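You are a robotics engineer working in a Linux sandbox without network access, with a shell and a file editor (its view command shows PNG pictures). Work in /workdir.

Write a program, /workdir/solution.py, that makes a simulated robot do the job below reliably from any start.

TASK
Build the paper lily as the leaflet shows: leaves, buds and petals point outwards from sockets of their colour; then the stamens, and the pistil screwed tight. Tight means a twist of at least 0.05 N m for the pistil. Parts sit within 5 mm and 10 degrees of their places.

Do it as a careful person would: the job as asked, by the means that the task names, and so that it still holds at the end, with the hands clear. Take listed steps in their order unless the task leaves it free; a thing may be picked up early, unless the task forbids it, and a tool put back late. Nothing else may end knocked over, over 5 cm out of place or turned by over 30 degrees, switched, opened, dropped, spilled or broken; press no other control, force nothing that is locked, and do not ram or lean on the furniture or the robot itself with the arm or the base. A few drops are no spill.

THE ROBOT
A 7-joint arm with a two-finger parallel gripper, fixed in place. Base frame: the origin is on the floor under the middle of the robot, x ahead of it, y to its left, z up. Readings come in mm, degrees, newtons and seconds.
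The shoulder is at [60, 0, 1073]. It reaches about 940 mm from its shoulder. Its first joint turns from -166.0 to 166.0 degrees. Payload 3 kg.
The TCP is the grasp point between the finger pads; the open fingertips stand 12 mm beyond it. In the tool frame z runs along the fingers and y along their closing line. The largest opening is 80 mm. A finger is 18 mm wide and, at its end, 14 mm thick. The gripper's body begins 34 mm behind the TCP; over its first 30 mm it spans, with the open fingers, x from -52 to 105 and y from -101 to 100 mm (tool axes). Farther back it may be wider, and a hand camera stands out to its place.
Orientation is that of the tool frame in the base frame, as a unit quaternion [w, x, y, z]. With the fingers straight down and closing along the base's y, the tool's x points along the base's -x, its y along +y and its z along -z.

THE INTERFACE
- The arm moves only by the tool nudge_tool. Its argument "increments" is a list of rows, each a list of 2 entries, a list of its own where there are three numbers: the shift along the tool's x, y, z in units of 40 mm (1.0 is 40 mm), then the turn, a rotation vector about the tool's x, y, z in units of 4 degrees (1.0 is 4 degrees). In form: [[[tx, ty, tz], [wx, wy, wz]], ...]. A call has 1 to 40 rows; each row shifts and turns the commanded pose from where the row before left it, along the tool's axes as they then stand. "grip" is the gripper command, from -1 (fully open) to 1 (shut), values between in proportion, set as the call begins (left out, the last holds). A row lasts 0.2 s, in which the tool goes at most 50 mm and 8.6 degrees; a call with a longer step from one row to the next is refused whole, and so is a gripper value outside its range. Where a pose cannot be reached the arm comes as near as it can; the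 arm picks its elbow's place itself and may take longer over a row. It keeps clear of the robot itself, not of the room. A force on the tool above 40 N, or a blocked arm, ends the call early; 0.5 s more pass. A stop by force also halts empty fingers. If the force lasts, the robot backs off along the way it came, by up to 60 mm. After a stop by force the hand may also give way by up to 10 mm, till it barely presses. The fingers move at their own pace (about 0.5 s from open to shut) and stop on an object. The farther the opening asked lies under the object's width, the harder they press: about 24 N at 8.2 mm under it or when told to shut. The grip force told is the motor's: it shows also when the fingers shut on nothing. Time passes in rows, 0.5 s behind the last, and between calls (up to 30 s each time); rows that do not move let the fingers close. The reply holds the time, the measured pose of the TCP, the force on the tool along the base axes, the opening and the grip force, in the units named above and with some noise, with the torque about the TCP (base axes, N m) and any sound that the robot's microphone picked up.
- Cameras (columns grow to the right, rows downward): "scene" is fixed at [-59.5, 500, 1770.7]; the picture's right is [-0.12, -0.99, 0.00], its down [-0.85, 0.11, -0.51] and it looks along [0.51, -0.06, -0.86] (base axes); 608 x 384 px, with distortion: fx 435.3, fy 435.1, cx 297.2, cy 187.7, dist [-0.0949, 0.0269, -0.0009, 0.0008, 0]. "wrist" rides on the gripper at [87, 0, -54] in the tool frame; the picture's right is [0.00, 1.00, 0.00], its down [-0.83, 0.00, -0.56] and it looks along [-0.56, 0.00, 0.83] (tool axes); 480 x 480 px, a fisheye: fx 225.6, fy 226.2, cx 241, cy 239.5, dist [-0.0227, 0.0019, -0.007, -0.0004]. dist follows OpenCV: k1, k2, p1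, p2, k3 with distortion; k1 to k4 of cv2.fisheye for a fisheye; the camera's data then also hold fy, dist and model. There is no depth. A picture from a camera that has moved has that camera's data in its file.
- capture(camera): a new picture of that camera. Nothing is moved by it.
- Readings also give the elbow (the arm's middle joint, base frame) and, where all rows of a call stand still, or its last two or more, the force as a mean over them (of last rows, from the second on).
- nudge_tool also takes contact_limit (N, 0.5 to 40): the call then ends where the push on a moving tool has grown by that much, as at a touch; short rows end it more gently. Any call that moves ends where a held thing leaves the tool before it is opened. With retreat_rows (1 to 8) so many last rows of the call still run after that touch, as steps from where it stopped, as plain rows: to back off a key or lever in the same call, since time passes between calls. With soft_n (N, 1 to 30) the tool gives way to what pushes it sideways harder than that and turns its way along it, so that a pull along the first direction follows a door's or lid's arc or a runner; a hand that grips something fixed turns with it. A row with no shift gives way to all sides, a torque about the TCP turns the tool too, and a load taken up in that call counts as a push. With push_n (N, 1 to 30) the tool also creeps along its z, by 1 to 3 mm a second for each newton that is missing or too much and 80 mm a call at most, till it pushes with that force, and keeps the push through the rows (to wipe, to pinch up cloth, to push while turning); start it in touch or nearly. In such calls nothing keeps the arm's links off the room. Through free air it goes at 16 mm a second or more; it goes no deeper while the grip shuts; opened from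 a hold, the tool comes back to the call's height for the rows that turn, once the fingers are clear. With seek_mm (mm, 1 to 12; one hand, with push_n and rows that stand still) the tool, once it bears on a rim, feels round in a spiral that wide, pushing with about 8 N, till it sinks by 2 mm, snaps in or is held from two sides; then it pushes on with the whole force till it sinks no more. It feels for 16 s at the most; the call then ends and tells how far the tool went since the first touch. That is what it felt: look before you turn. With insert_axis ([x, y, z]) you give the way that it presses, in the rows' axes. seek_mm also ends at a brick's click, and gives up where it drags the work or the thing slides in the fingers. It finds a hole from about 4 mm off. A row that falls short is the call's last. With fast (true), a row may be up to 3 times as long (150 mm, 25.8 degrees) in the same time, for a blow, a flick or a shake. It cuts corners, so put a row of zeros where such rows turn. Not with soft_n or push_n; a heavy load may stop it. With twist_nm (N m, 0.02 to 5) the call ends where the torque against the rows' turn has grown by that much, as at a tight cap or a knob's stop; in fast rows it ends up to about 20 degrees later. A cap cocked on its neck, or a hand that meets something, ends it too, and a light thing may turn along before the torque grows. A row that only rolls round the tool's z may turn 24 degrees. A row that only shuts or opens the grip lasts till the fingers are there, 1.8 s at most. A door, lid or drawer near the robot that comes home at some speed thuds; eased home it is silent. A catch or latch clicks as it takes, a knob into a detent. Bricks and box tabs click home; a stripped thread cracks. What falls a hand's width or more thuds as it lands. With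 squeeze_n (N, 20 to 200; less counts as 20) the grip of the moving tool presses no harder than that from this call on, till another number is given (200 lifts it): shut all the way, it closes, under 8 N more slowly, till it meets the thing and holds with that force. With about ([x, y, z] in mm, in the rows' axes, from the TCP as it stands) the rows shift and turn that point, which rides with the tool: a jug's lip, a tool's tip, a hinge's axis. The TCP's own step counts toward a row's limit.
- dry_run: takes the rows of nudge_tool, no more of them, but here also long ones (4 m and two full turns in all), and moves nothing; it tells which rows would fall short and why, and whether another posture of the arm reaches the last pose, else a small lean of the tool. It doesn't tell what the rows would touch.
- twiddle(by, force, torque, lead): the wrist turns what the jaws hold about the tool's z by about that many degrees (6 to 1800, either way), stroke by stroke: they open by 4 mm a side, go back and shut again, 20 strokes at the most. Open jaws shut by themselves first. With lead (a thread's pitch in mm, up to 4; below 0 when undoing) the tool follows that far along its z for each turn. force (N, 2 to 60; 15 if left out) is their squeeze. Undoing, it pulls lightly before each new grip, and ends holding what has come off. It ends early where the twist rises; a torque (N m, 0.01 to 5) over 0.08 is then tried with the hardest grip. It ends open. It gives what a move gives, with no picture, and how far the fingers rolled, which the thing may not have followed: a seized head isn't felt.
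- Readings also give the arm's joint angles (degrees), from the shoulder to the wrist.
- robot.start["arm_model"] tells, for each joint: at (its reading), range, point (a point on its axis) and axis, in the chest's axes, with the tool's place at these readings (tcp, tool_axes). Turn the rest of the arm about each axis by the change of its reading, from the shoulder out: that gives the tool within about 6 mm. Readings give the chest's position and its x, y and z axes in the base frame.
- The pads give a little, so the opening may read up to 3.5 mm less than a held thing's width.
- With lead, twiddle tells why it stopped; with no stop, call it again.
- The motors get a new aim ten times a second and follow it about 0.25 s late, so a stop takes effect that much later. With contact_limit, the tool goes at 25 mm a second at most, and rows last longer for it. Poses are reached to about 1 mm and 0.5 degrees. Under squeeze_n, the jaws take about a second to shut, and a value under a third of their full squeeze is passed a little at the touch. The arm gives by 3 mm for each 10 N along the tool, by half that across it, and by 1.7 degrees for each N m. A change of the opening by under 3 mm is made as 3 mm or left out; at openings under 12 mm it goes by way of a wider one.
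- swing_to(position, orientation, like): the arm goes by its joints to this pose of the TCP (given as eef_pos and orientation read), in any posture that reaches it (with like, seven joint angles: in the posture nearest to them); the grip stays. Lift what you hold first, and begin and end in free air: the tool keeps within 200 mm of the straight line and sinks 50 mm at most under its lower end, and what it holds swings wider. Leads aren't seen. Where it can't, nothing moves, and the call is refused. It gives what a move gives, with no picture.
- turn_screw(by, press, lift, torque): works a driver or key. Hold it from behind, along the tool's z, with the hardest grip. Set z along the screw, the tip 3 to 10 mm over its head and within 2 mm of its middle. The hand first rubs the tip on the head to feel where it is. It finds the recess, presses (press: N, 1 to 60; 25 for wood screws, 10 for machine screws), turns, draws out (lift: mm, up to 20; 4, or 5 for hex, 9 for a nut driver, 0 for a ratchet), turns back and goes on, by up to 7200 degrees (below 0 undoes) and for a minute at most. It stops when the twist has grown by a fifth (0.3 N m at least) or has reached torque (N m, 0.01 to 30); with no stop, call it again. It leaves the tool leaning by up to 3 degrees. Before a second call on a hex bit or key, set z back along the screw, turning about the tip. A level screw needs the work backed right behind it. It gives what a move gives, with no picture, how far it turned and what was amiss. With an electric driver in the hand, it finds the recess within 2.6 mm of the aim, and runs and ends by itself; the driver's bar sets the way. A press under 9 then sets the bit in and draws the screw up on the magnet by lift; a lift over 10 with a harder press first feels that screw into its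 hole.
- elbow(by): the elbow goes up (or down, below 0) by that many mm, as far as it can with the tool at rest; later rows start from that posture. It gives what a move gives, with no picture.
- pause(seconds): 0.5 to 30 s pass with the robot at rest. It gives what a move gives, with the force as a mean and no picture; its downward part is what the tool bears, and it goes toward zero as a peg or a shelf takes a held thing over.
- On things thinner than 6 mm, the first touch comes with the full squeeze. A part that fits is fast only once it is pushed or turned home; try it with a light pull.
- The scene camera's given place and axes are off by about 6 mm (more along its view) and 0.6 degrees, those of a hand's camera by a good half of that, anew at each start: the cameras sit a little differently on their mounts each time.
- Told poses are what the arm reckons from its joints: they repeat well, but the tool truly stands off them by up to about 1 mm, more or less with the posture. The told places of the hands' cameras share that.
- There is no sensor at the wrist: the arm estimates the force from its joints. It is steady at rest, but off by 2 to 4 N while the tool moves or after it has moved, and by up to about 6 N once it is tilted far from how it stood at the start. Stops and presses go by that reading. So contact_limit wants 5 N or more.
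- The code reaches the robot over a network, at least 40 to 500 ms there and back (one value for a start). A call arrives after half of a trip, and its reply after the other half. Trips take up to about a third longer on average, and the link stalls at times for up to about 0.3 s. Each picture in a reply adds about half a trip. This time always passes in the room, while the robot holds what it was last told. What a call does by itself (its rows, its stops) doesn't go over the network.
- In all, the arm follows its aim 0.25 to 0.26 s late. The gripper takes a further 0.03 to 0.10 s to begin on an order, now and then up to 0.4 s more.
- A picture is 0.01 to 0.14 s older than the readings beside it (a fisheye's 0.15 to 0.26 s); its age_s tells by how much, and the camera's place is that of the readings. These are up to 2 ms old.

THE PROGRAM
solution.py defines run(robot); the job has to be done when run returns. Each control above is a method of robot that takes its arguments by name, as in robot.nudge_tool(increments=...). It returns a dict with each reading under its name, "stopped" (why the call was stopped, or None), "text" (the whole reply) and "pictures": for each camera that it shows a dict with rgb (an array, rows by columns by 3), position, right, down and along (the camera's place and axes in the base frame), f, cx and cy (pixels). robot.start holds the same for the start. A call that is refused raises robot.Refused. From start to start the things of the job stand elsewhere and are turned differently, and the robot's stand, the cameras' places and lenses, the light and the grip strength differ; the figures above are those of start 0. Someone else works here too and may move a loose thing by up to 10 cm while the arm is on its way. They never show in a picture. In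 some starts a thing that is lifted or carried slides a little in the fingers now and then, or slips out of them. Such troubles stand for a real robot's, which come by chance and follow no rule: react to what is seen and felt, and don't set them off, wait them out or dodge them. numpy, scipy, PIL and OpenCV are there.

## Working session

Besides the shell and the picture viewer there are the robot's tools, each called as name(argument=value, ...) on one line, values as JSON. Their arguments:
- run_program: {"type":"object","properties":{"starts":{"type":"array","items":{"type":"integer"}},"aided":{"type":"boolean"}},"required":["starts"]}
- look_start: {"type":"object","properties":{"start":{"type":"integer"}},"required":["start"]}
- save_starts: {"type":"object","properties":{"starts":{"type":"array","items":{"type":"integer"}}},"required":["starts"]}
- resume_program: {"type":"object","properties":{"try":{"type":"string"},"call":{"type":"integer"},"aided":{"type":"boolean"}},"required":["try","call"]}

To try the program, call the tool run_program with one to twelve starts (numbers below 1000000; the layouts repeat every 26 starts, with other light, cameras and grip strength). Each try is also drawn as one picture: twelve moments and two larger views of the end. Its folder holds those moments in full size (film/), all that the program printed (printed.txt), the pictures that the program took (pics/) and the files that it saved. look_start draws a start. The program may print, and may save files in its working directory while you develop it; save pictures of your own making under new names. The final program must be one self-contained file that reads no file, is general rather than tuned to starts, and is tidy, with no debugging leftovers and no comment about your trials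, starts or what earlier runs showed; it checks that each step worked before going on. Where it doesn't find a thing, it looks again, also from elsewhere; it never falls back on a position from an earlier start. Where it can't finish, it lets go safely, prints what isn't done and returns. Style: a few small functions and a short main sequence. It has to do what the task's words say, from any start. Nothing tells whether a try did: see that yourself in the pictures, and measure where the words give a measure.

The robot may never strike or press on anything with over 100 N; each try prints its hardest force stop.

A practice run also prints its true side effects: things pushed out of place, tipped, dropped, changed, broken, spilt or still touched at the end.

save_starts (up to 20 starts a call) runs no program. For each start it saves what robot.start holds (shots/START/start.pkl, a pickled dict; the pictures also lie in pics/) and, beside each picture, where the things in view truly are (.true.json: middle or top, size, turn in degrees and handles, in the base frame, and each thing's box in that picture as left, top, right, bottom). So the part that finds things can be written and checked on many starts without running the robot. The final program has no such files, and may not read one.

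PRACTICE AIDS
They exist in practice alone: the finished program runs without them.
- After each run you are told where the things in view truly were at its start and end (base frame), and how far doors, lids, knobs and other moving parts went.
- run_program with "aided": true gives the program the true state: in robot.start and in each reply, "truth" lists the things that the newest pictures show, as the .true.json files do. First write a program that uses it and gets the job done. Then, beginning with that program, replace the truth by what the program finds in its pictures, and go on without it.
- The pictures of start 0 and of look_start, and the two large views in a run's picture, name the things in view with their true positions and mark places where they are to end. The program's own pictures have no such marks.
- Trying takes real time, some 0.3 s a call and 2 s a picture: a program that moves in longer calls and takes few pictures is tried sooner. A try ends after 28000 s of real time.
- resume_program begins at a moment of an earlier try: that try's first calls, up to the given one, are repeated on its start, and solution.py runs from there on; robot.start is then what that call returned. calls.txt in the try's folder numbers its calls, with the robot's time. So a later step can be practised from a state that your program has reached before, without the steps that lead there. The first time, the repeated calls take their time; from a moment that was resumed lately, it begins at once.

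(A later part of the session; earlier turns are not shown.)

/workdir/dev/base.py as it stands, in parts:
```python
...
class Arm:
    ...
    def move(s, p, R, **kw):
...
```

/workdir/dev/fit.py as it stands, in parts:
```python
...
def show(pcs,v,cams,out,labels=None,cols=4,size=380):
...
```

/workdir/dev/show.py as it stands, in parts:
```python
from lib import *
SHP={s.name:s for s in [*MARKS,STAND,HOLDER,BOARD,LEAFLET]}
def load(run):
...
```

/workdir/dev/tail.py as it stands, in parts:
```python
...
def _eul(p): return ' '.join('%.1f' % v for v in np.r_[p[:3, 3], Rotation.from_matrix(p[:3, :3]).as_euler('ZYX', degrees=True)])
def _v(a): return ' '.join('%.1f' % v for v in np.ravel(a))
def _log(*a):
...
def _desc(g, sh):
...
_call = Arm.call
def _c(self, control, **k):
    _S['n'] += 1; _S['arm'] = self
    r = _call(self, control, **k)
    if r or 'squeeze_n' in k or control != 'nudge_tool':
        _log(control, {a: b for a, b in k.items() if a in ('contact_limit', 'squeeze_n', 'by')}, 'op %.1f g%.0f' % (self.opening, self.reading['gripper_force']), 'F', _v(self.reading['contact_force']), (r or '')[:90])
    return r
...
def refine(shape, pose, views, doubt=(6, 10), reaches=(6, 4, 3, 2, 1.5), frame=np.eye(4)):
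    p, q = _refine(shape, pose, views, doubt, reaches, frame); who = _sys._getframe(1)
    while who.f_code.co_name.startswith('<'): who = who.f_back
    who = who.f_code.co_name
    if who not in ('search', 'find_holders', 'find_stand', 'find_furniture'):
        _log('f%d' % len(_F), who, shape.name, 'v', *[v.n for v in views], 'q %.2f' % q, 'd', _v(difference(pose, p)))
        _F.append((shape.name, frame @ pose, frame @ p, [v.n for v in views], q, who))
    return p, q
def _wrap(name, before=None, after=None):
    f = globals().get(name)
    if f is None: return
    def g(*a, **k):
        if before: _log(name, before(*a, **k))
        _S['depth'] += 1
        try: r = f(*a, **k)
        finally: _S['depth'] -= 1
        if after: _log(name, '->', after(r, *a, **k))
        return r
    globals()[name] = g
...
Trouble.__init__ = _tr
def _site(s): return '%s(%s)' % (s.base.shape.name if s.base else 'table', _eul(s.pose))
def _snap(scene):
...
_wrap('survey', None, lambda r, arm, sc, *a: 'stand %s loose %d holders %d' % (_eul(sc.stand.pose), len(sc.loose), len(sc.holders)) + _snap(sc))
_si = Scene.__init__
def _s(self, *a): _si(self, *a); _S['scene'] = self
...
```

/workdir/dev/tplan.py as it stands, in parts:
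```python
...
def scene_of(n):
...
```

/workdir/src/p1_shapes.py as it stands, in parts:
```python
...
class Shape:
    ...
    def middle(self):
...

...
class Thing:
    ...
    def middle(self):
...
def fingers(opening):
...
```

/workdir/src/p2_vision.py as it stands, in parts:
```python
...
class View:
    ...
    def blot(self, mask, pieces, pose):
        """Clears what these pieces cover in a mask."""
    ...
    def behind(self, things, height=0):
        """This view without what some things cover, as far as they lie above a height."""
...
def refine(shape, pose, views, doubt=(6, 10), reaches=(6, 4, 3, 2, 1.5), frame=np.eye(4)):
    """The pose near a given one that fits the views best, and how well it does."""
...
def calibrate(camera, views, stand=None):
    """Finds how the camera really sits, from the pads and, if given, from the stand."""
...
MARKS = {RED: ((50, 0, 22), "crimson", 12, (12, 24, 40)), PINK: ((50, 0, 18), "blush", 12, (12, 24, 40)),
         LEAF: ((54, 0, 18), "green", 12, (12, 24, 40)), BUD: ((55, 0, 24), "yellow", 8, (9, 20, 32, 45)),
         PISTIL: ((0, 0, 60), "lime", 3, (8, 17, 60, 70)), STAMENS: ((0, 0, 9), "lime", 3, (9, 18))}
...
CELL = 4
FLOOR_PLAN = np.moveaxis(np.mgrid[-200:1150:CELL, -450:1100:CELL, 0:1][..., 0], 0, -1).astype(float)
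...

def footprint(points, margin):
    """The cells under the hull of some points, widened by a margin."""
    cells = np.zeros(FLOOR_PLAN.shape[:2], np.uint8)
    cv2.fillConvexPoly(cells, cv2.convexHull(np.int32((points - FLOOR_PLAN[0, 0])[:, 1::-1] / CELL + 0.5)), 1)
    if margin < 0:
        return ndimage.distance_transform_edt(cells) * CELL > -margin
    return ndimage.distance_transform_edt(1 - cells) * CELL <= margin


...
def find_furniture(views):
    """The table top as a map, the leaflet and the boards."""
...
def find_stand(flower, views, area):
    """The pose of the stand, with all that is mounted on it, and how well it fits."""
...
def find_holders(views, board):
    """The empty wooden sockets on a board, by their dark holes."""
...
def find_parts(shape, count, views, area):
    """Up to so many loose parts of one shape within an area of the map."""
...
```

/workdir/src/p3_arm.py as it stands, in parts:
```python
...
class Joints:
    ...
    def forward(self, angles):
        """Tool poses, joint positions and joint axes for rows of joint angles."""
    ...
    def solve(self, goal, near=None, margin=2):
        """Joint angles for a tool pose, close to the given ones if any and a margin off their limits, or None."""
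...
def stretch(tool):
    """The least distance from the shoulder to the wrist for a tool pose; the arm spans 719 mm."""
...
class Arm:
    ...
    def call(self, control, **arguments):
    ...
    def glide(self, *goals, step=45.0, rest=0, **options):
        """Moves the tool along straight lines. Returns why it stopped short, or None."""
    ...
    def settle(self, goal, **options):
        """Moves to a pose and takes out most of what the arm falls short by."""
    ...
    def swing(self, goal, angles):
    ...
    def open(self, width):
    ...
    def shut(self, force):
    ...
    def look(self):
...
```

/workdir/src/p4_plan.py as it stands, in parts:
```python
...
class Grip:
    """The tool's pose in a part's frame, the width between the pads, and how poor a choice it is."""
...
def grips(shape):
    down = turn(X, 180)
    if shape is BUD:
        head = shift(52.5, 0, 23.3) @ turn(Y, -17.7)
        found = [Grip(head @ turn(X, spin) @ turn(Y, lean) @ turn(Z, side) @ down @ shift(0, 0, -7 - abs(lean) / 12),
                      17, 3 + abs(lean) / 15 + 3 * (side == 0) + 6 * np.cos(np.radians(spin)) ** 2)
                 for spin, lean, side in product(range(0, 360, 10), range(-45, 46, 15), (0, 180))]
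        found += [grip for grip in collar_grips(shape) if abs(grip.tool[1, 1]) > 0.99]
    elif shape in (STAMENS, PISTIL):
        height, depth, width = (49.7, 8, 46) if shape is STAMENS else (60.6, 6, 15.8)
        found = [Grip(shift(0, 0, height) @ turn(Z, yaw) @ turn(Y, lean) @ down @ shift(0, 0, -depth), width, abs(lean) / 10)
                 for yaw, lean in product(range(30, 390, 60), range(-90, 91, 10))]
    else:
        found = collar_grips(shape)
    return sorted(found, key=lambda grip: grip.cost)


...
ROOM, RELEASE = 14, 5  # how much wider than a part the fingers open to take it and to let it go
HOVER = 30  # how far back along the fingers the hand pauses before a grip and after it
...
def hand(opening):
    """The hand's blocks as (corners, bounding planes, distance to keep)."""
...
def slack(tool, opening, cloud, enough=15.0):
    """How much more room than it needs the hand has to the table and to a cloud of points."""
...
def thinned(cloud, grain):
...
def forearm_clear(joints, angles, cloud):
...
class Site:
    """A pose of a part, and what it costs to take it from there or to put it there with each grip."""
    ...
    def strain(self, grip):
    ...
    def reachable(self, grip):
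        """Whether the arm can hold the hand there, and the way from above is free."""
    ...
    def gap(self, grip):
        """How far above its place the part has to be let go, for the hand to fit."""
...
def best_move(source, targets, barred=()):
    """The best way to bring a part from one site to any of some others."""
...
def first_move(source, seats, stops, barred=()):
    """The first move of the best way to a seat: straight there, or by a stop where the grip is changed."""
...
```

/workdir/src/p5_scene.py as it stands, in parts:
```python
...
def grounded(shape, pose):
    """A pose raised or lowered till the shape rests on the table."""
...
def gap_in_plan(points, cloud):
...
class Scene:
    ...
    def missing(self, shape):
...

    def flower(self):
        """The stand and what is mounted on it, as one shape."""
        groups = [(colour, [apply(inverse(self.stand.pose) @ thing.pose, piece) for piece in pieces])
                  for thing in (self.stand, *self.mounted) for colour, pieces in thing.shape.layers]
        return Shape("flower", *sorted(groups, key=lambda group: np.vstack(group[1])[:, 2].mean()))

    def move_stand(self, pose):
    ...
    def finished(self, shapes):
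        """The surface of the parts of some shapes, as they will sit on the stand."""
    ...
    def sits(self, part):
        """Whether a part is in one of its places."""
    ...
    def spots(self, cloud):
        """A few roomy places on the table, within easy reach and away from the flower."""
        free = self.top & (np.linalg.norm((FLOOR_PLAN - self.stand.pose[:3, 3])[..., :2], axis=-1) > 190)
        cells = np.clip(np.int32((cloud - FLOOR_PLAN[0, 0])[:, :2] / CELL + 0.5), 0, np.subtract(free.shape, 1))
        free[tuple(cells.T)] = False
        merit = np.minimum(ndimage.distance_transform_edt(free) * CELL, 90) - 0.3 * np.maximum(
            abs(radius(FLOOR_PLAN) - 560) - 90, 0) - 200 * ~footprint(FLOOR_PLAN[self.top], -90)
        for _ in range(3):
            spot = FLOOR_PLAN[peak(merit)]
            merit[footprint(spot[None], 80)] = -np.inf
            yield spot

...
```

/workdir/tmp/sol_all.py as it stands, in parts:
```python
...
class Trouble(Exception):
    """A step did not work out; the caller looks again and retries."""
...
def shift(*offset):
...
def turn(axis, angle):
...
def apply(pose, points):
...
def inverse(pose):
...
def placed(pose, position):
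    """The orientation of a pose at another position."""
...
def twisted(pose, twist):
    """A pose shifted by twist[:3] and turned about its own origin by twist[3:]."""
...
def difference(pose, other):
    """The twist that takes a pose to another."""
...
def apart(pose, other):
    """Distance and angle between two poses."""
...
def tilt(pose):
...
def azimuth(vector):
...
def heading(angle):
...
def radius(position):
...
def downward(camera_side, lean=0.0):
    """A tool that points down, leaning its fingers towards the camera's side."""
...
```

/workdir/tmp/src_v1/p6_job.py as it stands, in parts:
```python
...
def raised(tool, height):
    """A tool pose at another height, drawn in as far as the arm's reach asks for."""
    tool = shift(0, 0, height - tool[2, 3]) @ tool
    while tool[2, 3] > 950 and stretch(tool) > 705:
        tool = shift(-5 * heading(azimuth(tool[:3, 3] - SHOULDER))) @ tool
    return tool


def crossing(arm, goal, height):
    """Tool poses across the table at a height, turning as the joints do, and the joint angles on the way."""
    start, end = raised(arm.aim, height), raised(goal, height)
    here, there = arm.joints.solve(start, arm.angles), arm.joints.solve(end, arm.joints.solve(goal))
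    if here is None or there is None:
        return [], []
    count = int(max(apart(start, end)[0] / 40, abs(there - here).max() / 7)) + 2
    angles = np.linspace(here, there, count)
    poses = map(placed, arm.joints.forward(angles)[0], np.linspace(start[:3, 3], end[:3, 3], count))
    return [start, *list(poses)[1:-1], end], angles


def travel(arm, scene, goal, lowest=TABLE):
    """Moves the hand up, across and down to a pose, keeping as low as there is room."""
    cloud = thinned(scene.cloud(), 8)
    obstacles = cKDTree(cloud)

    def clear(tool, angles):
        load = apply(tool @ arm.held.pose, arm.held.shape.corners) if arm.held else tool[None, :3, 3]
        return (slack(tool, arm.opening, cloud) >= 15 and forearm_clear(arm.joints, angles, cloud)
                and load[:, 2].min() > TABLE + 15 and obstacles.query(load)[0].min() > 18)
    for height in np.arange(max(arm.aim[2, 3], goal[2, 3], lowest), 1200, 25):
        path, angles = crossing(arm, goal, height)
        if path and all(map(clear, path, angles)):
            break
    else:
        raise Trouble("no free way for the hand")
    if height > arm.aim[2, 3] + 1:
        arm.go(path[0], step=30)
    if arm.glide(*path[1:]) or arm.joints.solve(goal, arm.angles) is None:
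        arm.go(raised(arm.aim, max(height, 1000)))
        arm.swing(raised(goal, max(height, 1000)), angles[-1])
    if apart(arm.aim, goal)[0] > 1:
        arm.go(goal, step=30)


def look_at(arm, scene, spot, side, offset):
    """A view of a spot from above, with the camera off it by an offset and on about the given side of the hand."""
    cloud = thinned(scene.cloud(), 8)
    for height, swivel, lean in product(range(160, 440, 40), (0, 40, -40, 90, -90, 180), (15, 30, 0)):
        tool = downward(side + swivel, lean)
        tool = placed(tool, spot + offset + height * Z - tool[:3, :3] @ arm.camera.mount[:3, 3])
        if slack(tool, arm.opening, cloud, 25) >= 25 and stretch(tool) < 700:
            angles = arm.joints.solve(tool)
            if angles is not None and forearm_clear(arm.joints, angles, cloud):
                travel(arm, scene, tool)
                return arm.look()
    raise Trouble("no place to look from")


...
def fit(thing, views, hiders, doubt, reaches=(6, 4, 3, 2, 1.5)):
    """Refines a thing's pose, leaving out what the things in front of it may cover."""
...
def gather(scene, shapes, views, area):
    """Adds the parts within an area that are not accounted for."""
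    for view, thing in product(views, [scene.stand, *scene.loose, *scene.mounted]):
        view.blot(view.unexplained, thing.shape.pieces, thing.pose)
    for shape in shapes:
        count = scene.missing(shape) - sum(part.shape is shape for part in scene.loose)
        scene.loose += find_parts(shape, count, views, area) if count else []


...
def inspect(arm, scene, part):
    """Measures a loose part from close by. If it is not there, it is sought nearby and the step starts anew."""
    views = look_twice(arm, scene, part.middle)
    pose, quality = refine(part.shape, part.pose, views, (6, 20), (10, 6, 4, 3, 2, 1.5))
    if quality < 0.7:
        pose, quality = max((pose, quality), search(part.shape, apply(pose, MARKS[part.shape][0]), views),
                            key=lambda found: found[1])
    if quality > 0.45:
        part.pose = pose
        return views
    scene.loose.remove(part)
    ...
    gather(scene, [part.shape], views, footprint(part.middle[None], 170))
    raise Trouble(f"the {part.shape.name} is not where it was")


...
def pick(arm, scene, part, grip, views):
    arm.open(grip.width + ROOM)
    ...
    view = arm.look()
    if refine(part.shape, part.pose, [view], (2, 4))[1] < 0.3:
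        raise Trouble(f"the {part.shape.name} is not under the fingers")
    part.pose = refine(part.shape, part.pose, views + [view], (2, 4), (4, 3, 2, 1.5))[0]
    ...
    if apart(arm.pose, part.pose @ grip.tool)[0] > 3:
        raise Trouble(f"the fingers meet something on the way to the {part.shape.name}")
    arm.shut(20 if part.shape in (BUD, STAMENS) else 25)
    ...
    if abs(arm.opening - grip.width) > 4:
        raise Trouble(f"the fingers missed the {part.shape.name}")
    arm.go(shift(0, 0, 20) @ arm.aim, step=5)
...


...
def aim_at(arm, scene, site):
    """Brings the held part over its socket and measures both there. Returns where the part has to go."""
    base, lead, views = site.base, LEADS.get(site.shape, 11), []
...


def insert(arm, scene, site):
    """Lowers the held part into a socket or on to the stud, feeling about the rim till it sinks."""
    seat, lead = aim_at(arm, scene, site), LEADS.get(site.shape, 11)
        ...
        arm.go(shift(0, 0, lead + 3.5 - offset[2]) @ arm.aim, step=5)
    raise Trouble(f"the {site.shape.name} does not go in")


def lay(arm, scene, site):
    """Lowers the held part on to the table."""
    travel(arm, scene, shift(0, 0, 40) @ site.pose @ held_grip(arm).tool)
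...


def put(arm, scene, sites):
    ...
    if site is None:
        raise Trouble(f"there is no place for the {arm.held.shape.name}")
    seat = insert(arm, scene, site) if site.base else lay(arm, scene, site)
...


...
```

```bash
cd /workdir && cat > src/p6_moves.py <<'E'


# ---------------------------------------------------------------- getting about

def raised(tool, height):
    """A tool pose at another height, drawn in as far as the arm's reach asks for."""
    tool = shift(0, 0, height - tool[2, 3]) @ tool
    while tool[2, 3] > 950 and stretch(tool) > 705:
        tool = shift(-5 * heading(azimuth(tool[:3, 3] - SHOULDER))) @ tool
    return tool


def crossing(arm, goal, height):
    """Tool poses across the table at a height, turning as the joints do, and the joint angles on the way."""
    start, end = raised(arm.aim, height), raised(goal, height)
    here, there = arm.joints.solve(start, arm.angles), arm.joints.solve(end, arm.joints.solve(goal))
    if here is None or there is None:
        return [], []
    count = int(max(apart(start, end)[0] / 40, abs(there - here).max() / 7)) + 2
    angles = np.linspace(here, there, count)
    poses = map(placed, arm.joints.forward(angles)[0], np.linspace(start[:3, 3], end[:3, 3], count))
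    return [start, *list(poses)[1:-1], end], angles


def travel(arm, scene, goal):
    """Moves the hand up, across and down to a pose, keeping as low as there is room."""
    cloud = thinned(scene.cloud(), 8)
    obstacles = cKDTree(cloud)

    def clear(tool, angles):
        load = apply(tool @ arm.held.pose, arm.held.shape.corners) if arm.held else tool[None, :3, 3]
        return (slack(tool, arm.opening, cloud) >= 15 and forearm_clear(arm.joints, angles, cloud)
                and load[:, 2].min() > TABLE + 15 and obstacles.query(load)[0].min() > 18)
    for height in np.arange(max(arm.aim[2, 3], goal[2, 3]), 1200, 25):
        path, angles = crossing(arm, goal, height)
        if path and all(map(clear, path, angles)):
            break
    else:
        raise Trouble("no free way for the hand")
    if height > arm.aim[2, 3] + 1:
        arm.go(path[0], step=30)
    if arm.glide(*path[1:]) or arm.joints.solve(goal, arm.angles) is None:
        arm.go(raised(arm.aim, max(height, 1000)))
        arm.swing(raised(goal, max(height, 1000)), angles[-1])
    if apart(arm.aim, goal)[0] > 1:
        arm.go(goal, step=30)


def within_reach(arm, tool, cloud):
    angles = arm.joints.solve(tool, margin=5) if stretch(tool) < 712 else None
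    return angles is not None and forearm_clear(arm.joints, angles, cloud)


def look_at(arm, scene, spot, side, offset):
    """A view of a spot from above, with the camera off it by an offset and on about the given side of the hand."""
    cloud = thinned(scene.cloud(), 8)
    for height, swivel, lean in product(range(160, 440, 40), (0, 40, -40, 90, -90, 180), (15, 30, 0, 45)):
        tool = downward(side + swivel, lean)
        tool = placed(tool, spot + offset + height * Z - tool[:3, :3] @ arm.camera.mount[:3, 3])
        if stretch(tool) < 700 and slack(tool, arm.opening, cloud, 25) >= 25 and within_reach(arm, tool, cloud):
            travel(arm, scene, tool)
            return arm.look()
    raise Trouble("no place to look from")


def look_around(arm, scene, spot):
    """Views of a spot from four sides."""
    sides = azimuth(spot - SHOULDER) + np.array([-20, -100, -180, -265])
    return [look_at(arm, scene, spot + 90 * Z, side, 75 * heading(side)) for side in sides]


def sweep(arm, scene):
    """Views of the whole table."""
    views = []
    for reach, side in ((510, 100), (510, 73), (510, 45), (510, 17), (510, -10),
                        (720, -8), (720, 18), (720, 45), (720, 72), (720, 98)):
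        travel(arm, scene, placed(downward(side - 8, 25), SHOULDER + reach * heading(side) - 13 * Z))
        views.append(arm.look())
    return views


# ---------------------------------------------------------------- keeping track of things

def gather(scene, views, area):
    """Adds the parts within an area that are not accounted for."""
    leaflet = scene.furniture[0]
    for view in views:
        view.blot(view.visible, [LEAFLET.skin], leaflet.pose)
        for thing in (scene.stand, *scene.loose, *scene.mounted):
            view.blot(view.unexplained, thing.shape.pieces, thing.pose)
    area = area & footprint(FLOOR_PLAN[scene.top], 30) & ~footprint(leaflet.skin, 5)
    for shape in MARKS:
        count = scene.missing(shape) - len(scene.spare(shape))
        scene.loose += find_parts(shape, count, views, area) if count else []


def survey(arm, scene):
    """Finds everything on the table, and how the camera sits on the hand."""
    views = sweep(arm, scene)
    calibrate(arm.camera, views)
    scene.top, leaflet, boards = find_furniture(views)
    scene.furniture, scene.loose = [leaflet, *boards], []
    scene.stand = Thing(STAND, find_stand(STAND, views, scene.top & ~footprint(leaflet.skin, 5))[0])
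    gather(scene, views, True)
    scene.furniture += [holder for board in boards for holder in find_holders(views, board)]
    calibrate(arm.camera, locate_stand(arm, scene), scene.stand)


def locate_stand(arm, scene):
    """Measures the stand from four sides, and follows it if it has moved. Returns the views."""
    for _ in range(3):
        spot = scene.stand.pose[:3, 3]
        views = look_around(arm, scene, spot)
        pose, quality = track(scene.flower(), scene.stand.pose, views, (2, 2, 0.3, 0.03, 0.03, 2))
        if quality < 0.5:
            pose, quality = max((pose, quality), find_stand(scene.flower(), views, footprint(spot[None], 160)),
                                key=lambda fit: fit[1])
        if quality > 0.3:
            scene.move_stand(pose)
            if np.linalg.norm(pose[:3, 3] - spot) < 15:
                return views
    raise Trouble("the stand is not to be seen")


def inspect(arm, scene, part):
    """Measures a loose part from close by and returns the views. If it is not there, it is sought nearby."""
    side = azimuth(part.middle - SHOULDER)
    views = [look_at(arm, scene, part.middle, side, offset * heading(side + 90)) for offset in (-55, 55)]
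    views = [view.behind([scene.stand, *scene.mounted], part.skin[:, 2].max()) for view in views]
    pose, quality = track(part.shape, part.pose, views, part.doubt)
    if quality < 0.6:
        found = search(part.shape, apply(pose, MARKS[part.shape][0]), views)
        pose, quality = found if found[1] > quality + 0.1 else (pose, quality)
    if quality > 0.4:
        part.pose = pose
        return views
    scene.loose.remove(part)
    gather(scene, look_around(arm, scene, part.middle), footprint(part.middle[None], 170))
    raise Trouble(f"the {part.shape.name} is not where it was")


def see_held(arm):
    """Measures how the part sits in the fingers. Returns the view past it, and how well the part showed."""
    view, part = arm.look(), arm.held
    pose, doubt = arm.grasp, np.repeat([0.6, 2.0], 3)
    if arm.opening < 8.6 and abs(pose[1, 1]) > 0.8:  # a collar that is pressed flat can only move along the pads
        pose = twisted(pose, np.r_[-pose[1, 3] * Y, np.degrees(np.cross(pose[:3, 1], Y)) * np.sign(pose[1, 1])])
        doubt[[1, 3, 5]] /= 5
    found, quality = track(part.shape, pose, [view], doubt, view.tool)
    if quality > 0.3:
        part.pose = found
        if (apart(pose, found) > (1.5, 4)).any():
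            arm.grasp = found
    return view.behind([Thing(part.shape, view.tool @ part.pose)]), quality


# ---------------------------------------------------------------- handling parts

def pick(arm, scene, part, grip, views):
    """Takes a part and lifts it."""
    arm.open(grip.width + ROOM)
    travel(arm, scene, part.pose @ grip.tool @ shift(0, 0, -HOVER))
    view = arm.look().behind([scene.stand, *scene.mounted], part.skin[:, 2].max())
    pose, quality = refine(part.shape, part.pose, [view], (2, 4))
    if quality < 0.3 or np.linalg.norm(apply(pose - part.pose, part.shape.middle)) > 5:
        raise Trouble(f"the {part.shape.name} is not under the fingers")
    part.pose = refine(part.shape, part.pose, views + [view], part.doubt, (4, 3, 2, 1.5))[0]
    arm.settle(part.pose @ grip.tool @ shift(0, 0, -14))
    arm.glide(part.pose @ grip.tool, step=3, contact_limit=8)
    part.doubt = LYING
    if apart(arm.pose, part.pose @ grip.tool)[0] > 3:
        raise Trouble(f"the fingers meet something on the way to the {part.shape.name}")
    arm.shut(20 if part.shape in (BUD, STAMENS) else 25)
    if abs(arm.opening - grip.width) > 4:
        arm.open(grip.width + ROOM)
        raise Trouble(f"the fingers missed the {part.shape.name}")
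    scene.loose.remove(part)
    arm.held = part
    arm.grasp = part.pose = inverse(arm.pose) @ part.pose
    arm.go(shift(0, 0, 20) @ arm.aim, step=5)
    arm.go(shift(0, 0, 20) @ arm.aim, step=15)
    if see_held(arm)[1] < 0.3:
        raise Trouble(f"the {part.shape.name} sits badly in the fingers")
    arm.grasp = part.pose


def held_grip(arm):
    return Grip(inverse(arm.held.pose), arm.opening + 0.5, 0)


def let_go(arm, scene, pose):
    """Opens the fingers a little and backs away along them; the part is expected to end in the given pose."""
    arm.held.pose = pose
    scene.loose.append(arm.held)
    arm.held = None
    arm.open(max(arm.opening + RELEASE + 0.5, 13))
    arm.go(arm.aim @ shift(0, 0, -HOVER), step=8)


def aim_at(arm, scene, site, lead):
    """Brings the held part over its socket and measures both there. Returns where the part has to go."""
    seat = inverse(scene.stand.pose) @ site.pose
    travel(arm, scene, shift(0, 0, lead + 60) @ site.pose @ held_grip(arm).tool)
    views = [see_held(arm)[0]]
    pose, quality = track(scene.flower(), scene.stand.pose, views, (1.5, 1.5, 0.2, 0.02, 0.02, 1))
    if quality < 0.3:
        raise Trouble("the stand is not where it was")
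    arm.settle(shift(0, 0, lead + 11) @ pose @ seat @ held_grip(arm).tool)
    views = [view.behind(scene.mounted) for view in (*views, see_held(arm)[0])]
    pose = refine(STAND, pose, views, (1, 1, 0.4, 0.02, 0.02, 0.7), (4, 3, 2, 1.5))[0]
    scene.move_stand(shift(0, 0, scene.stand.pose[2, 3] - pose[2, 3]) @ pose)
    return pose @ seat


def insert(arm, scene, site):
    """Lowers the held part into a socket or on to the stud, feeling about the rim till it sinks."""
    lead = LEADS.get(site.shape, 11)
    seat, grasp = aim_at(arm, scene, site, lead), arm.held.pose
    across, along = (2.2 * heading(azimuth(arm.aim[:3, 1]) + angle) for angle in (0, 90))
    for x, y in ((0, 0), (1, 0), (-1, 0), (0, 1), (0, -1), (1, 1), (-1, -1), (1, -1), (-1, 1)):
        grip = held_grip(arm)
        if site.gap(grip) == np.inf or apart(grasp, arm.held.pose)[1] > 10:
            break
        tool, last = shift(x * along + y * across) @ seat @ grip.tool, max(site.gap(grip) - 1.5, 0)
        arm.settle(shift(0, 0, lead + 3) @ tool)
        arm.glide(shift(0, 0, max(last, lead - 5.5)) @ tool, step=1, contact_limit=6, rest=1)
        see_held(arm)
        offset = difference(seat, arm.pose @ arm.held.pose)
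        if offset[2] < lead - 3.5 and np.linalg.norm(offset[:2]) < 3.5:
            arm.glide(shift(0, 0, last - offset[2]) @ arm.aim, step=1.5, contact_limit=6, rest=1)
            arm.held.doubt = SOCKETED
            return let_go(arm, scene, seat)
        arm.go(shift(0, 0, lead + 3 - offset[2]) @ arm.aim, step=5)
    raise Trouble(f"the {site.shape.name} does not go in")


def lay(arm, scene, site):
    """Lowers the held part on to the table."""
    travel(arm, scene, shift(0, 0, 40) @ site.pose @ held_grip(arm).tool)
    see_held(arm)
    grip = held_grip(arm)
    arm.glide(shift(0, 0, min(site.gap(grip), 25)) @ site.pose @ grip.tool, step=3, contact_limit=6)
    let_go(arm, scene, site.pose)


def put(arm, scene, sites):
    """Puts the held part at the first of some sites that its grip allows."""
    grip = held_grip(arm)
    site = next((site for site in sites if site.put(grip) < np.inf and site.reachable(grip)), None)
    if site is None:
        raise Trouble(f"there is no place for the {arm.held.shape.name}")
    (insert if site.socket else lay)(arm, scene, site)


def free_way(scene, part):
    """The shift along the table that brings a part most into the open and within reach."""
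    cloud, skin = scene.cloud(part), thinned(part.skin, 4)
    obstacles = cKDTree(cloud[cloud[:, 2] > skin[:, 2].min() + 3])
    inland = ndimage.distance_transform_edt(scene.top) * CELL

    def room(way):
        return min(obstacles.query(skin + way, distance_upper_bound=50)[0].min(), 50)

    def merit(way):
        end = part.middle + way
        blocked = min(room(way * share) for share in np.linspace(0.15, 1, 7)) < min(room(0), 5) - 1
        return (room(way) + min(inland[cell_of(end)], 70) + 0.5 * min(np.linalg.norm(end - scene.stand.pose[:3, 3]), 230)
                - 0.6 * max(abs(radius(end) - 580) - 130, 0) - 0.05 * np.linalg.norm(way) - 200 * blocked)
    return max((length * heading(angle) for length in (30, 60, 90) for angle in range(0, 360, 20)), key=merit)


def drag(arm, scene, part):
    """Draws a part that no grip fits into the open, with the shut fingertips resting lightly on it."""
    if tilt(part.pose) < 10:
        raise Trouble(f"the {part.shape.name} stands where the hand cannot take it")
    way, cloud, skin = free_way(scene, part), thinned(scene.cloud(part), 3), part.skin
    length = heading(azimuth(part.pose[:3, 2 if part.shape is PISTIL else 0]))
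    for offset, lean, swivel in product((0, 15, -15, 30, -30), (0, 20, 35, 45), (0, 40, -40, 90, -90)):
        under = skin[np.linalg.norm((skin - part.middle - offset * length)[:, :2], axis=1) < 8]
        if len(under):
            tool = downward(azimuth(part.middle - SHOULDER) + swivel, lean)
            tool = placed(tool, np.r_[under[:, :2].mean(0), under[:, 2].max()]) @ shift(0, 0, -12)
            if all(slack(shift(share * way) @ tool, 0, cloud) > 0 for share in (0, 0.33, 0.67, 1)) and all(
                    within_reach(arm, shift(move) @ tool, cloud) for move in (0 * Z, way)):
                break
    else:
        raise Trouble(f"the {part.shape.name} is out of reach")
    arm.open(0)
    travel(arm, scene, shift(0, 0, 30) @ tool)
    if arm.glide(shift(0, 0, -slack(tool, 0, np.zeros((1, 3)), 25)) @ tool, step=1.5, contact_limit=5):
        arm.glide(shift(way - 0.5 * Z) @ arm.aim, step=6, contact_limit=15)
        part.pose = shift(*(arm.pose - tool)[:2, 3], 0) @ part.pose
    arm.go(shift(0, 0, 30) @ arm.aim, step=10)
    arm.open(30)


def carry(arm, scene, part, views, move, others=()):
    """Makes a planned move with a part; without a plan, the part is drawn to where there will be one."""
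    if not move.grip:
        return drag(arm, scene, part)
    part.barred.append(move.grip)
    pick(arm, scene, part, move.grip, views)
    put(arm, scene, [move.target, *others])
    part.barred.clear()
E
cat > src/p7_job.py <<'E'


# ---------------------------------------------------------------- making room

def clear(arm, scene, taken_up):
    """Sets aside the loose parts that would lie under or close beside what taken_up(shape) stands for."""
    def in_the_way(part):
        if np.linalg.norm(part.middle - scene.stand.pose[:3, 3]) > 280:
            return False
        ghost = thinned(np.vstack([taken_up(part.shape) + 6 * way for way in (X, -X, Y, -Y, -Z)]), 3)
        source = Site(part.shape, part.pose, np.vstack([scene.cloud(part), ghost]), arm.joints)
        return cKDTree(ghost).query(part.skin)[0].min() < 6 or not best_move(source, list(scene.rests(part))).grip
    for _ in range(10):
        part = next(filter(in_the_way, scene.loose), None)
        if part:
            views = inspect(arm, scene, part)
            if in_the_way(part):
                carry(arm, scene, part, views, best_move(scene.source(part), list(scene.rests(part)), part.barred))


def clear_flower(arm, scene):
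    """Makes room for the flower: each part has to be free once those that go on before it are mounted."""
    order = list(SEATS)
    clear(arm, scene, lambda shape: scene.finished(order[:order.index(shape)]))


def handicap(scene, pose):
    """How awkward the leaves' seats are for the arm with the stand in a pose."""
    furniture = np.vstack([thing.skin for thing in scene.furniture])
    if gap_in_plan(apply(pose, STAND.corners), furniture) < 5:
        return np.inf
    cloud, total = np.vstack([furniture, apply(pose, STAND.skin)]), 0
    for seat in SEATS[LEAF]:
        site = Site(LEAF, pose @ seat, cloud, scene.joints, socket=True)
        flat = (grip for grip in grips(LEAF) if grip.cost < 1.5 and site.put(grip) < np.inf and site.reachable(grip))
        total += min((site.strain(grip) for grip in flat), default=10)
    return total


def shift_stand(arm, scene, home):
    """Sets the stand a little nearer and turns it a little, if the arm cannot serve all its sockets otherwise."""
    if handicap(scene, scene.stand.pose) < 10:
        return
    inward = -heading(azimuth(home[:3, 3] - SHOULDER))
    goal = min((shift(turn(Z, side)[:3, :3] @ inward * distance) @ home @ turn(Z, angle)
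                for distance, side, angle in product((20, 42), (0, 40, -40), (0, 13, -13, 26, -26))),
               key=lambda pose: handicap(scene, pose) + apart(home, pose).sum() / 100)
    clear(arm, scene, lambda shape: apply(goal, STAND.skin))
    cloud = thinned(scene.cloud(scene.stand), 6)
    pinches = [turn(Z, yaw) @ shift(0, 1.5, 108.5) @ downward(side) for yaw in (0, 120, 240) for side in (0, 180)]
    pinch = next((pinch for pinch in pinches if all(
        slack(pose @ pinch, 62, cloud) > 5 and within_reach(arm, pose @ pinch, cloud)
        for pose in (scene.stand.pose, goal))), None)
    if pinch is None:
        return
    arm.open(62)
    travel(arm, scene, shift(0, 0, 50) @ scene.stand.pose @ pinch)
    if refine(STAND, scene.stand.pose, [arm.look()], (1.5, 1))[1] < 0.3 or arm.glide(
            scene.stand.pose @ pinch, step=4, contact_limit=8):
        raise Trouble("the stand is not under the fingers")
    arm.shut(40)
    arm.glide(shift(0, 0, 4) @ arm.aim, shift(0, 0, 4) @ goal @ pinch, goal @ pinch, step=2, rest=2)
    scene.move_stand(arm.pose @ inverse(pinch))
    arm.open(62)
    arm.go(shift(0, 0, 50) @ arm.aim, step=10)
    locate_stand(arm, scene)


# ---------------------------------------------------------------- the job

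def mount(arm, scene, shape):
    """Brings one more part of a shape to its seat, by as many moves as it takes."""
    if not scene.spare(shape):
        gather(scene, sweep(arm, scene), True)
    if not scene.spare(shape):
        raise Trouble(f"no {shape.name} is to be seen")
    part = min(scene.spare(shape), key=lambda part: (
        len(part.barred) // 2, np.linalg.norm(part.middle - scene.stand.pose[:3, 3])))
    for _ in range(7):
        views = inspect(arm, scene, part)
        if scene.sits(part):
            scene.loose.remove(part)
            scene.mounted.append(part)
            return
        seats = scene.seats(part)
        carry(arm, scene, part, views, first_move(scene.source(part), seats, scene.stops(part), part.barred), seats)
    raise Trouble(f"the {shape.name} does not get to its seat")


def tighten(arm, scene):
    """Screws the pistil down till the twist rises, and once more to be sure of it."""
    pistil = scene.mounted[-1]
    inspect(arm, scene, pistil)
    cloud = thinned(scene.cloud(), 6)
    tools = (placed(downward(azimuth(pistil.middle - SHOULDER) + swivel), apply(pistil.pose, 67 * Z))
             for swivel in (0, 45, -45, 90, -90, 180))
    tool = next((tool for tool in tools if within_reach(arm, tool, cloud)), None)
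    if tool is None:
        raise Trouble("the pistil is out of reach")
    arm.open(30)
    travel(arm, scene, shift(0, 0, HOVER) @ tool)
    arm.settle(tool, contact_limit=8)
    stops = 0
    for _ in range(6):
        stops = stops + 1 if "torque" in (arm.call("twiddle", by=720, force=15, torque=0.08, lead=1) or "") else 0
        if stops == 2:
            break
    arm.aim = arm.pose
    arm.open(30)
    arm.go(shift(0, 0, HOVER) @ arm.aim, step=10)
    if stops < 2:
        raise Trouble("the pistil does not get tight")


def recover(arm, scene):
    """Gets the hand empty and clear after a step went wrong, and makes sure of the stand."""
    if arm.held and arm.opening < 3:
        arm.held.pose = grounded(arm.held.shape, arm.pose @ arm.held.pose)
        scene.loose.append(arm.held)
        arm.held = None
    arm.glide(shift(0, 0, 30) @ arm.aim, step=10)
    if arm.held:
        rests = scene.rests(Thing(arm.held.shape, downward(0) @ arm.held.pose))
        put(arm, scene, sorted(rests, key=lambda site: site.put(held_grip(arm))))
    if scene.stand:
        locate_stand(arm, scene)


def persist(step, arm, scene, *arguments):
    """Does a step, and starts it anew whenever it goes wrong."""
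    for attempt in range(8):
        try:
            if attempt:
                recover(arm, scene)
            return step(arm, scene, *arguments)
        except Trouble as trouble:
            reason = trouble
    raise reason


def run(robot):
    arm = Arm(robot)
    scene = Scene(arm.joints)
    try:
        persist(survey, arm, scene)
        persist(shift_stand, arm, scene, scene.stand.pose)
        persist(clear_flower, arm, scene)
        for shape in SEATS:
            while scene.missing(shape):
                persist(mount, arm, scene, shape)
        persist(tighten, arm, scene)
    except Trouble as trouble:
        print("Stopped:", trouble)
    arm.glide(shift(0, 0, 60) @ arm.aim)
E
rm src/p6_job.py
python3 - <<'E'
def sub(f,a,b,n=1):
    s=open(f).read(); assert a in s,(f,a); open(f,'w').write(s.replace(a,b,n))
f='/workdir/src/p5_scene.py'
sub(f,'''    def flower(self):''','''    def spare(self, shape):
        return [part for part in self.loose if part.shape is shape]

    def flower(self):''')
sub(f,'''        cells = np.clip(np.int32((cloud - FLOOR_PLAN[0, 0])[:, :2] / CELL + 0.5), 0, np.subtract(free.shape, 1))
        free[tuple(cells.T)] = False
''','''        free[cell_of(cloud)] = False
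''')
f='/workdir/src/p2_vision.py'
sub(f,'''def footprint(points''','''def cell_of(points):
    cells = np.int32((points - FLOOR_PLAN[0, 0])[..., :2] / CELL + 0.5)
    return tuple(np.clip(cells, 0, np.subtract(FLOOR_PLAN.shape[:2], 1)).T)


def footprint(points''')
f='/workdir/src/p4_plan.py'
sub(f,"6 * np.cos(np.radians(spin)) ** 2","10 * np.cos(np.radians(spin)) ** 2")
f='/workdir/dev/tail.py'
s=open(f).read()
s=s.replace("""    while who.f_code.co_name.startswith('<'): who = who.f_back
    who = who.f_code.co_name
    if who not in ('search', 'find_holders', 'find_stand', 'find_furniture'):
        _log('f%d' % len(_F), who, shape.name, 'v', *[v.n for v in views], 'q %.2f' % q, 'd', _v(difference(pose, p)))
        _F.append((shape.name, frame @ pose, frame @ p, [v.n for v in views], q, who))
    return p, q
""","""    while who.f_code.co_name.startswith('<'): who = who.f_back
    who = who.f_code.co_name
    if who not in ('search', 'find_holders', 'find_stand', 'find_furniture', 'track'): _fit(who, shape, pose, p, q, views, frame)
    _S['q'] = _S.get('q', [])[-1:] + [q]
    return p, q
def _fit(who, shape, pose, p, q, views, frame, extra=''):
    _log('f%d' % len(_F), who, shape.name, 'v', *[v.n for v in views], 'q %.2f' % q + extra, 'd', _v(difference(pose, p)))
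    _F.append((shape.name, frame @ pose, frame @ p, [v.n for v in views], q, who))
_track = track
def track(shape, pose, views, doubt, frame=np.eye(4)):
    p, q = _track(shape, pose, views, doubt, frame)
    _fit(_sys._getframe(1).f_code.co_name, shape, pose, p, q, views, frame, ' (%.2f %.2f)' % tuple(_S['q'])); return p, q
_search = search
def search(shape, spot, views):
    p, q = _search(shape, spot, views); _fit('search', shape, shift(spot), p, q, views, np.eye(4)); return p, q
""")
a=s.index("def _site(s)"); b=s.index("_si = Scene.__init__")
s=s[:a]+'''def _site(s): return '%s(%s)' % ('socket' if s.socket else 'table%d' % s.cost, _eul(s.pose))
def _snap(scene):
    if scene.stand: _S.setdefault('scenes', []).append((_S['n'], [(k, t.shape.name, t.pose.copy()) for k in ('furniture', 'loose', 'mounted') for t in getattr(scene, k)] + [('stand', 'stand', scene.stand.pose.copy())], scene.top))
    return ''
_wrap('mount', lambda arm, sc, sh: '=== %s cpu%d' % (sh.name, _time.process_time() - _t0) + _snap(sc), lambda *a: 'MOUNTED')
_wrap('inspect', None, lambda r, arm, sc, p: p.shape.name + ' ' + _eul(p.pose) + ' r%d low %.1f' % (radius(p.middle), p.skin[:, 2].min() - TABLE) + _snap(sc))
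_wrap('carry', lambda arm, sc, p, v, m, *a: 'none' if not m.grip else '%.1f %s %s gap %.1f' % (m.cost, _desc(m.grip, p.shape), _site(m.target), m.target.gap(m.grip)))
_wrap('pick', None, lambda r, arm, sc, p, g, v: 'held-plan ' + _v(difference(inverse(g.tool), arm.held.pose)))
_wrap('insert', lambda arm, sc, s: _site(s) + ' gap %.1f' % s.gap(held_grip(arm)) + _snap(sc))
_wrap('let_go', lambda arm, sc, p: 'off ' + _v(difference(p, arm.pose @ arm.held.pose)))
_wrap('lay', lambda arm, sc, s: _site(s))
for _n in ('recover', 'drag', 'clear', 'shift_stand', 'tighten', 'gather'): _wrap(_n, lambda *a: '')
_wrap('free_way', None, lambda r, *a: _v(r))
_wrap('locate_stand', None, lambda r, arm, sc: _eul(sc.stand.pose))
_wrap('survey', None, lambda r, arm, sc, *a: 'stand %s r%d loose %d' % (_eul(sc.stand.pose), radius(sc.stand.pose[:3, 3]), len(sc.loose)) + _snap(sc))
'''+s[b:]
s=s.replace("""    if r or 'squeeze_n' in k or control != 'nudge_tool':""","""    snd = [l for l in self.reading['text'].split('\\n') if 'sound' in l.lower() or 'heard' in l.lower()]
    if snd: _log('SOUND', snd)
    if r or 'squeeze_n' in k or control != 'nudge_tool':""").replace("(r or '')[:90])","(r or '')[:90] if control != 'twiddle' else (r, _v(self.pose[:3, 3]), self.reading['text'][:300]))")
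s=s.replace("""    r = _call(self, control, **k)
""","""    r = _call(self, control, **k)
""")
open(f,'w').write(s)
f='/workdir/dev/show.py'
sub(f,"SHP={s.name:s for s in [*MARKS,STAND,HOLDER,BOARD,LEAFLET]}","SHP={s.name:s for s in [*MARKS,STAND,HOLDER,BOARD,LEAFLET]}; SHP['flower']=STAND")
E
./mk; cat > tmp/t9.py <<'E'
from tplan import *
for n in range(13):
    S=scene_of(n); t0=time.time(); home=S.stand.pose; h=handicap(S,home); txt=''
    if h>=10:
        inward = -heading(azimuth(home[:3, 3] - SHOULDER))
        r=sorted((round(handicap(S,shift(turn(Z, side)[:3, :3] @ inward * distance) @ home @ turn(Z, angle)),1),distance,side,angle) for distance, side, angle in product((20, 42), (0, 40, -40), (0, 13, -13, 26, -26)))
        txt=str([tuple(map(float,x)) for x in r[:4]])
    print(n,'r%d'%radius(home[:3,3]),round(h,1),txt,round(time.time()-t0),flush=True)
E
./py tmp/t9.py
```

```text
1604 solution.py
0 r631 0.0  1
1 r465 0.0  0
2 r640 0.0  0
3 r615 0.0  0
4 r670 0.0  0
5 r563 0.0  0
6 r554 0.0  0
7 r726 10.0 [(0.0, 20.0, 0.0, -13.0), (0.0, 42.0, -40.0, -26.0), (0.0, 42.0, -40.0, -13.0), (0.0, 42.0, 0.0, -26.0)] 7
8 r528 0.0  0
9 r739 11.8 [(0.0, 42.0, 0.0, 0.0), (0.0, 42.0, 0.0, 13.0), (0.0, 42.0, 40.0, 0.0), (0.4, 42.0, -40.0, 13.0)] 7
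10 r667 0.6  0
11 r647 0.0  0
12 r507 0.0  0
```

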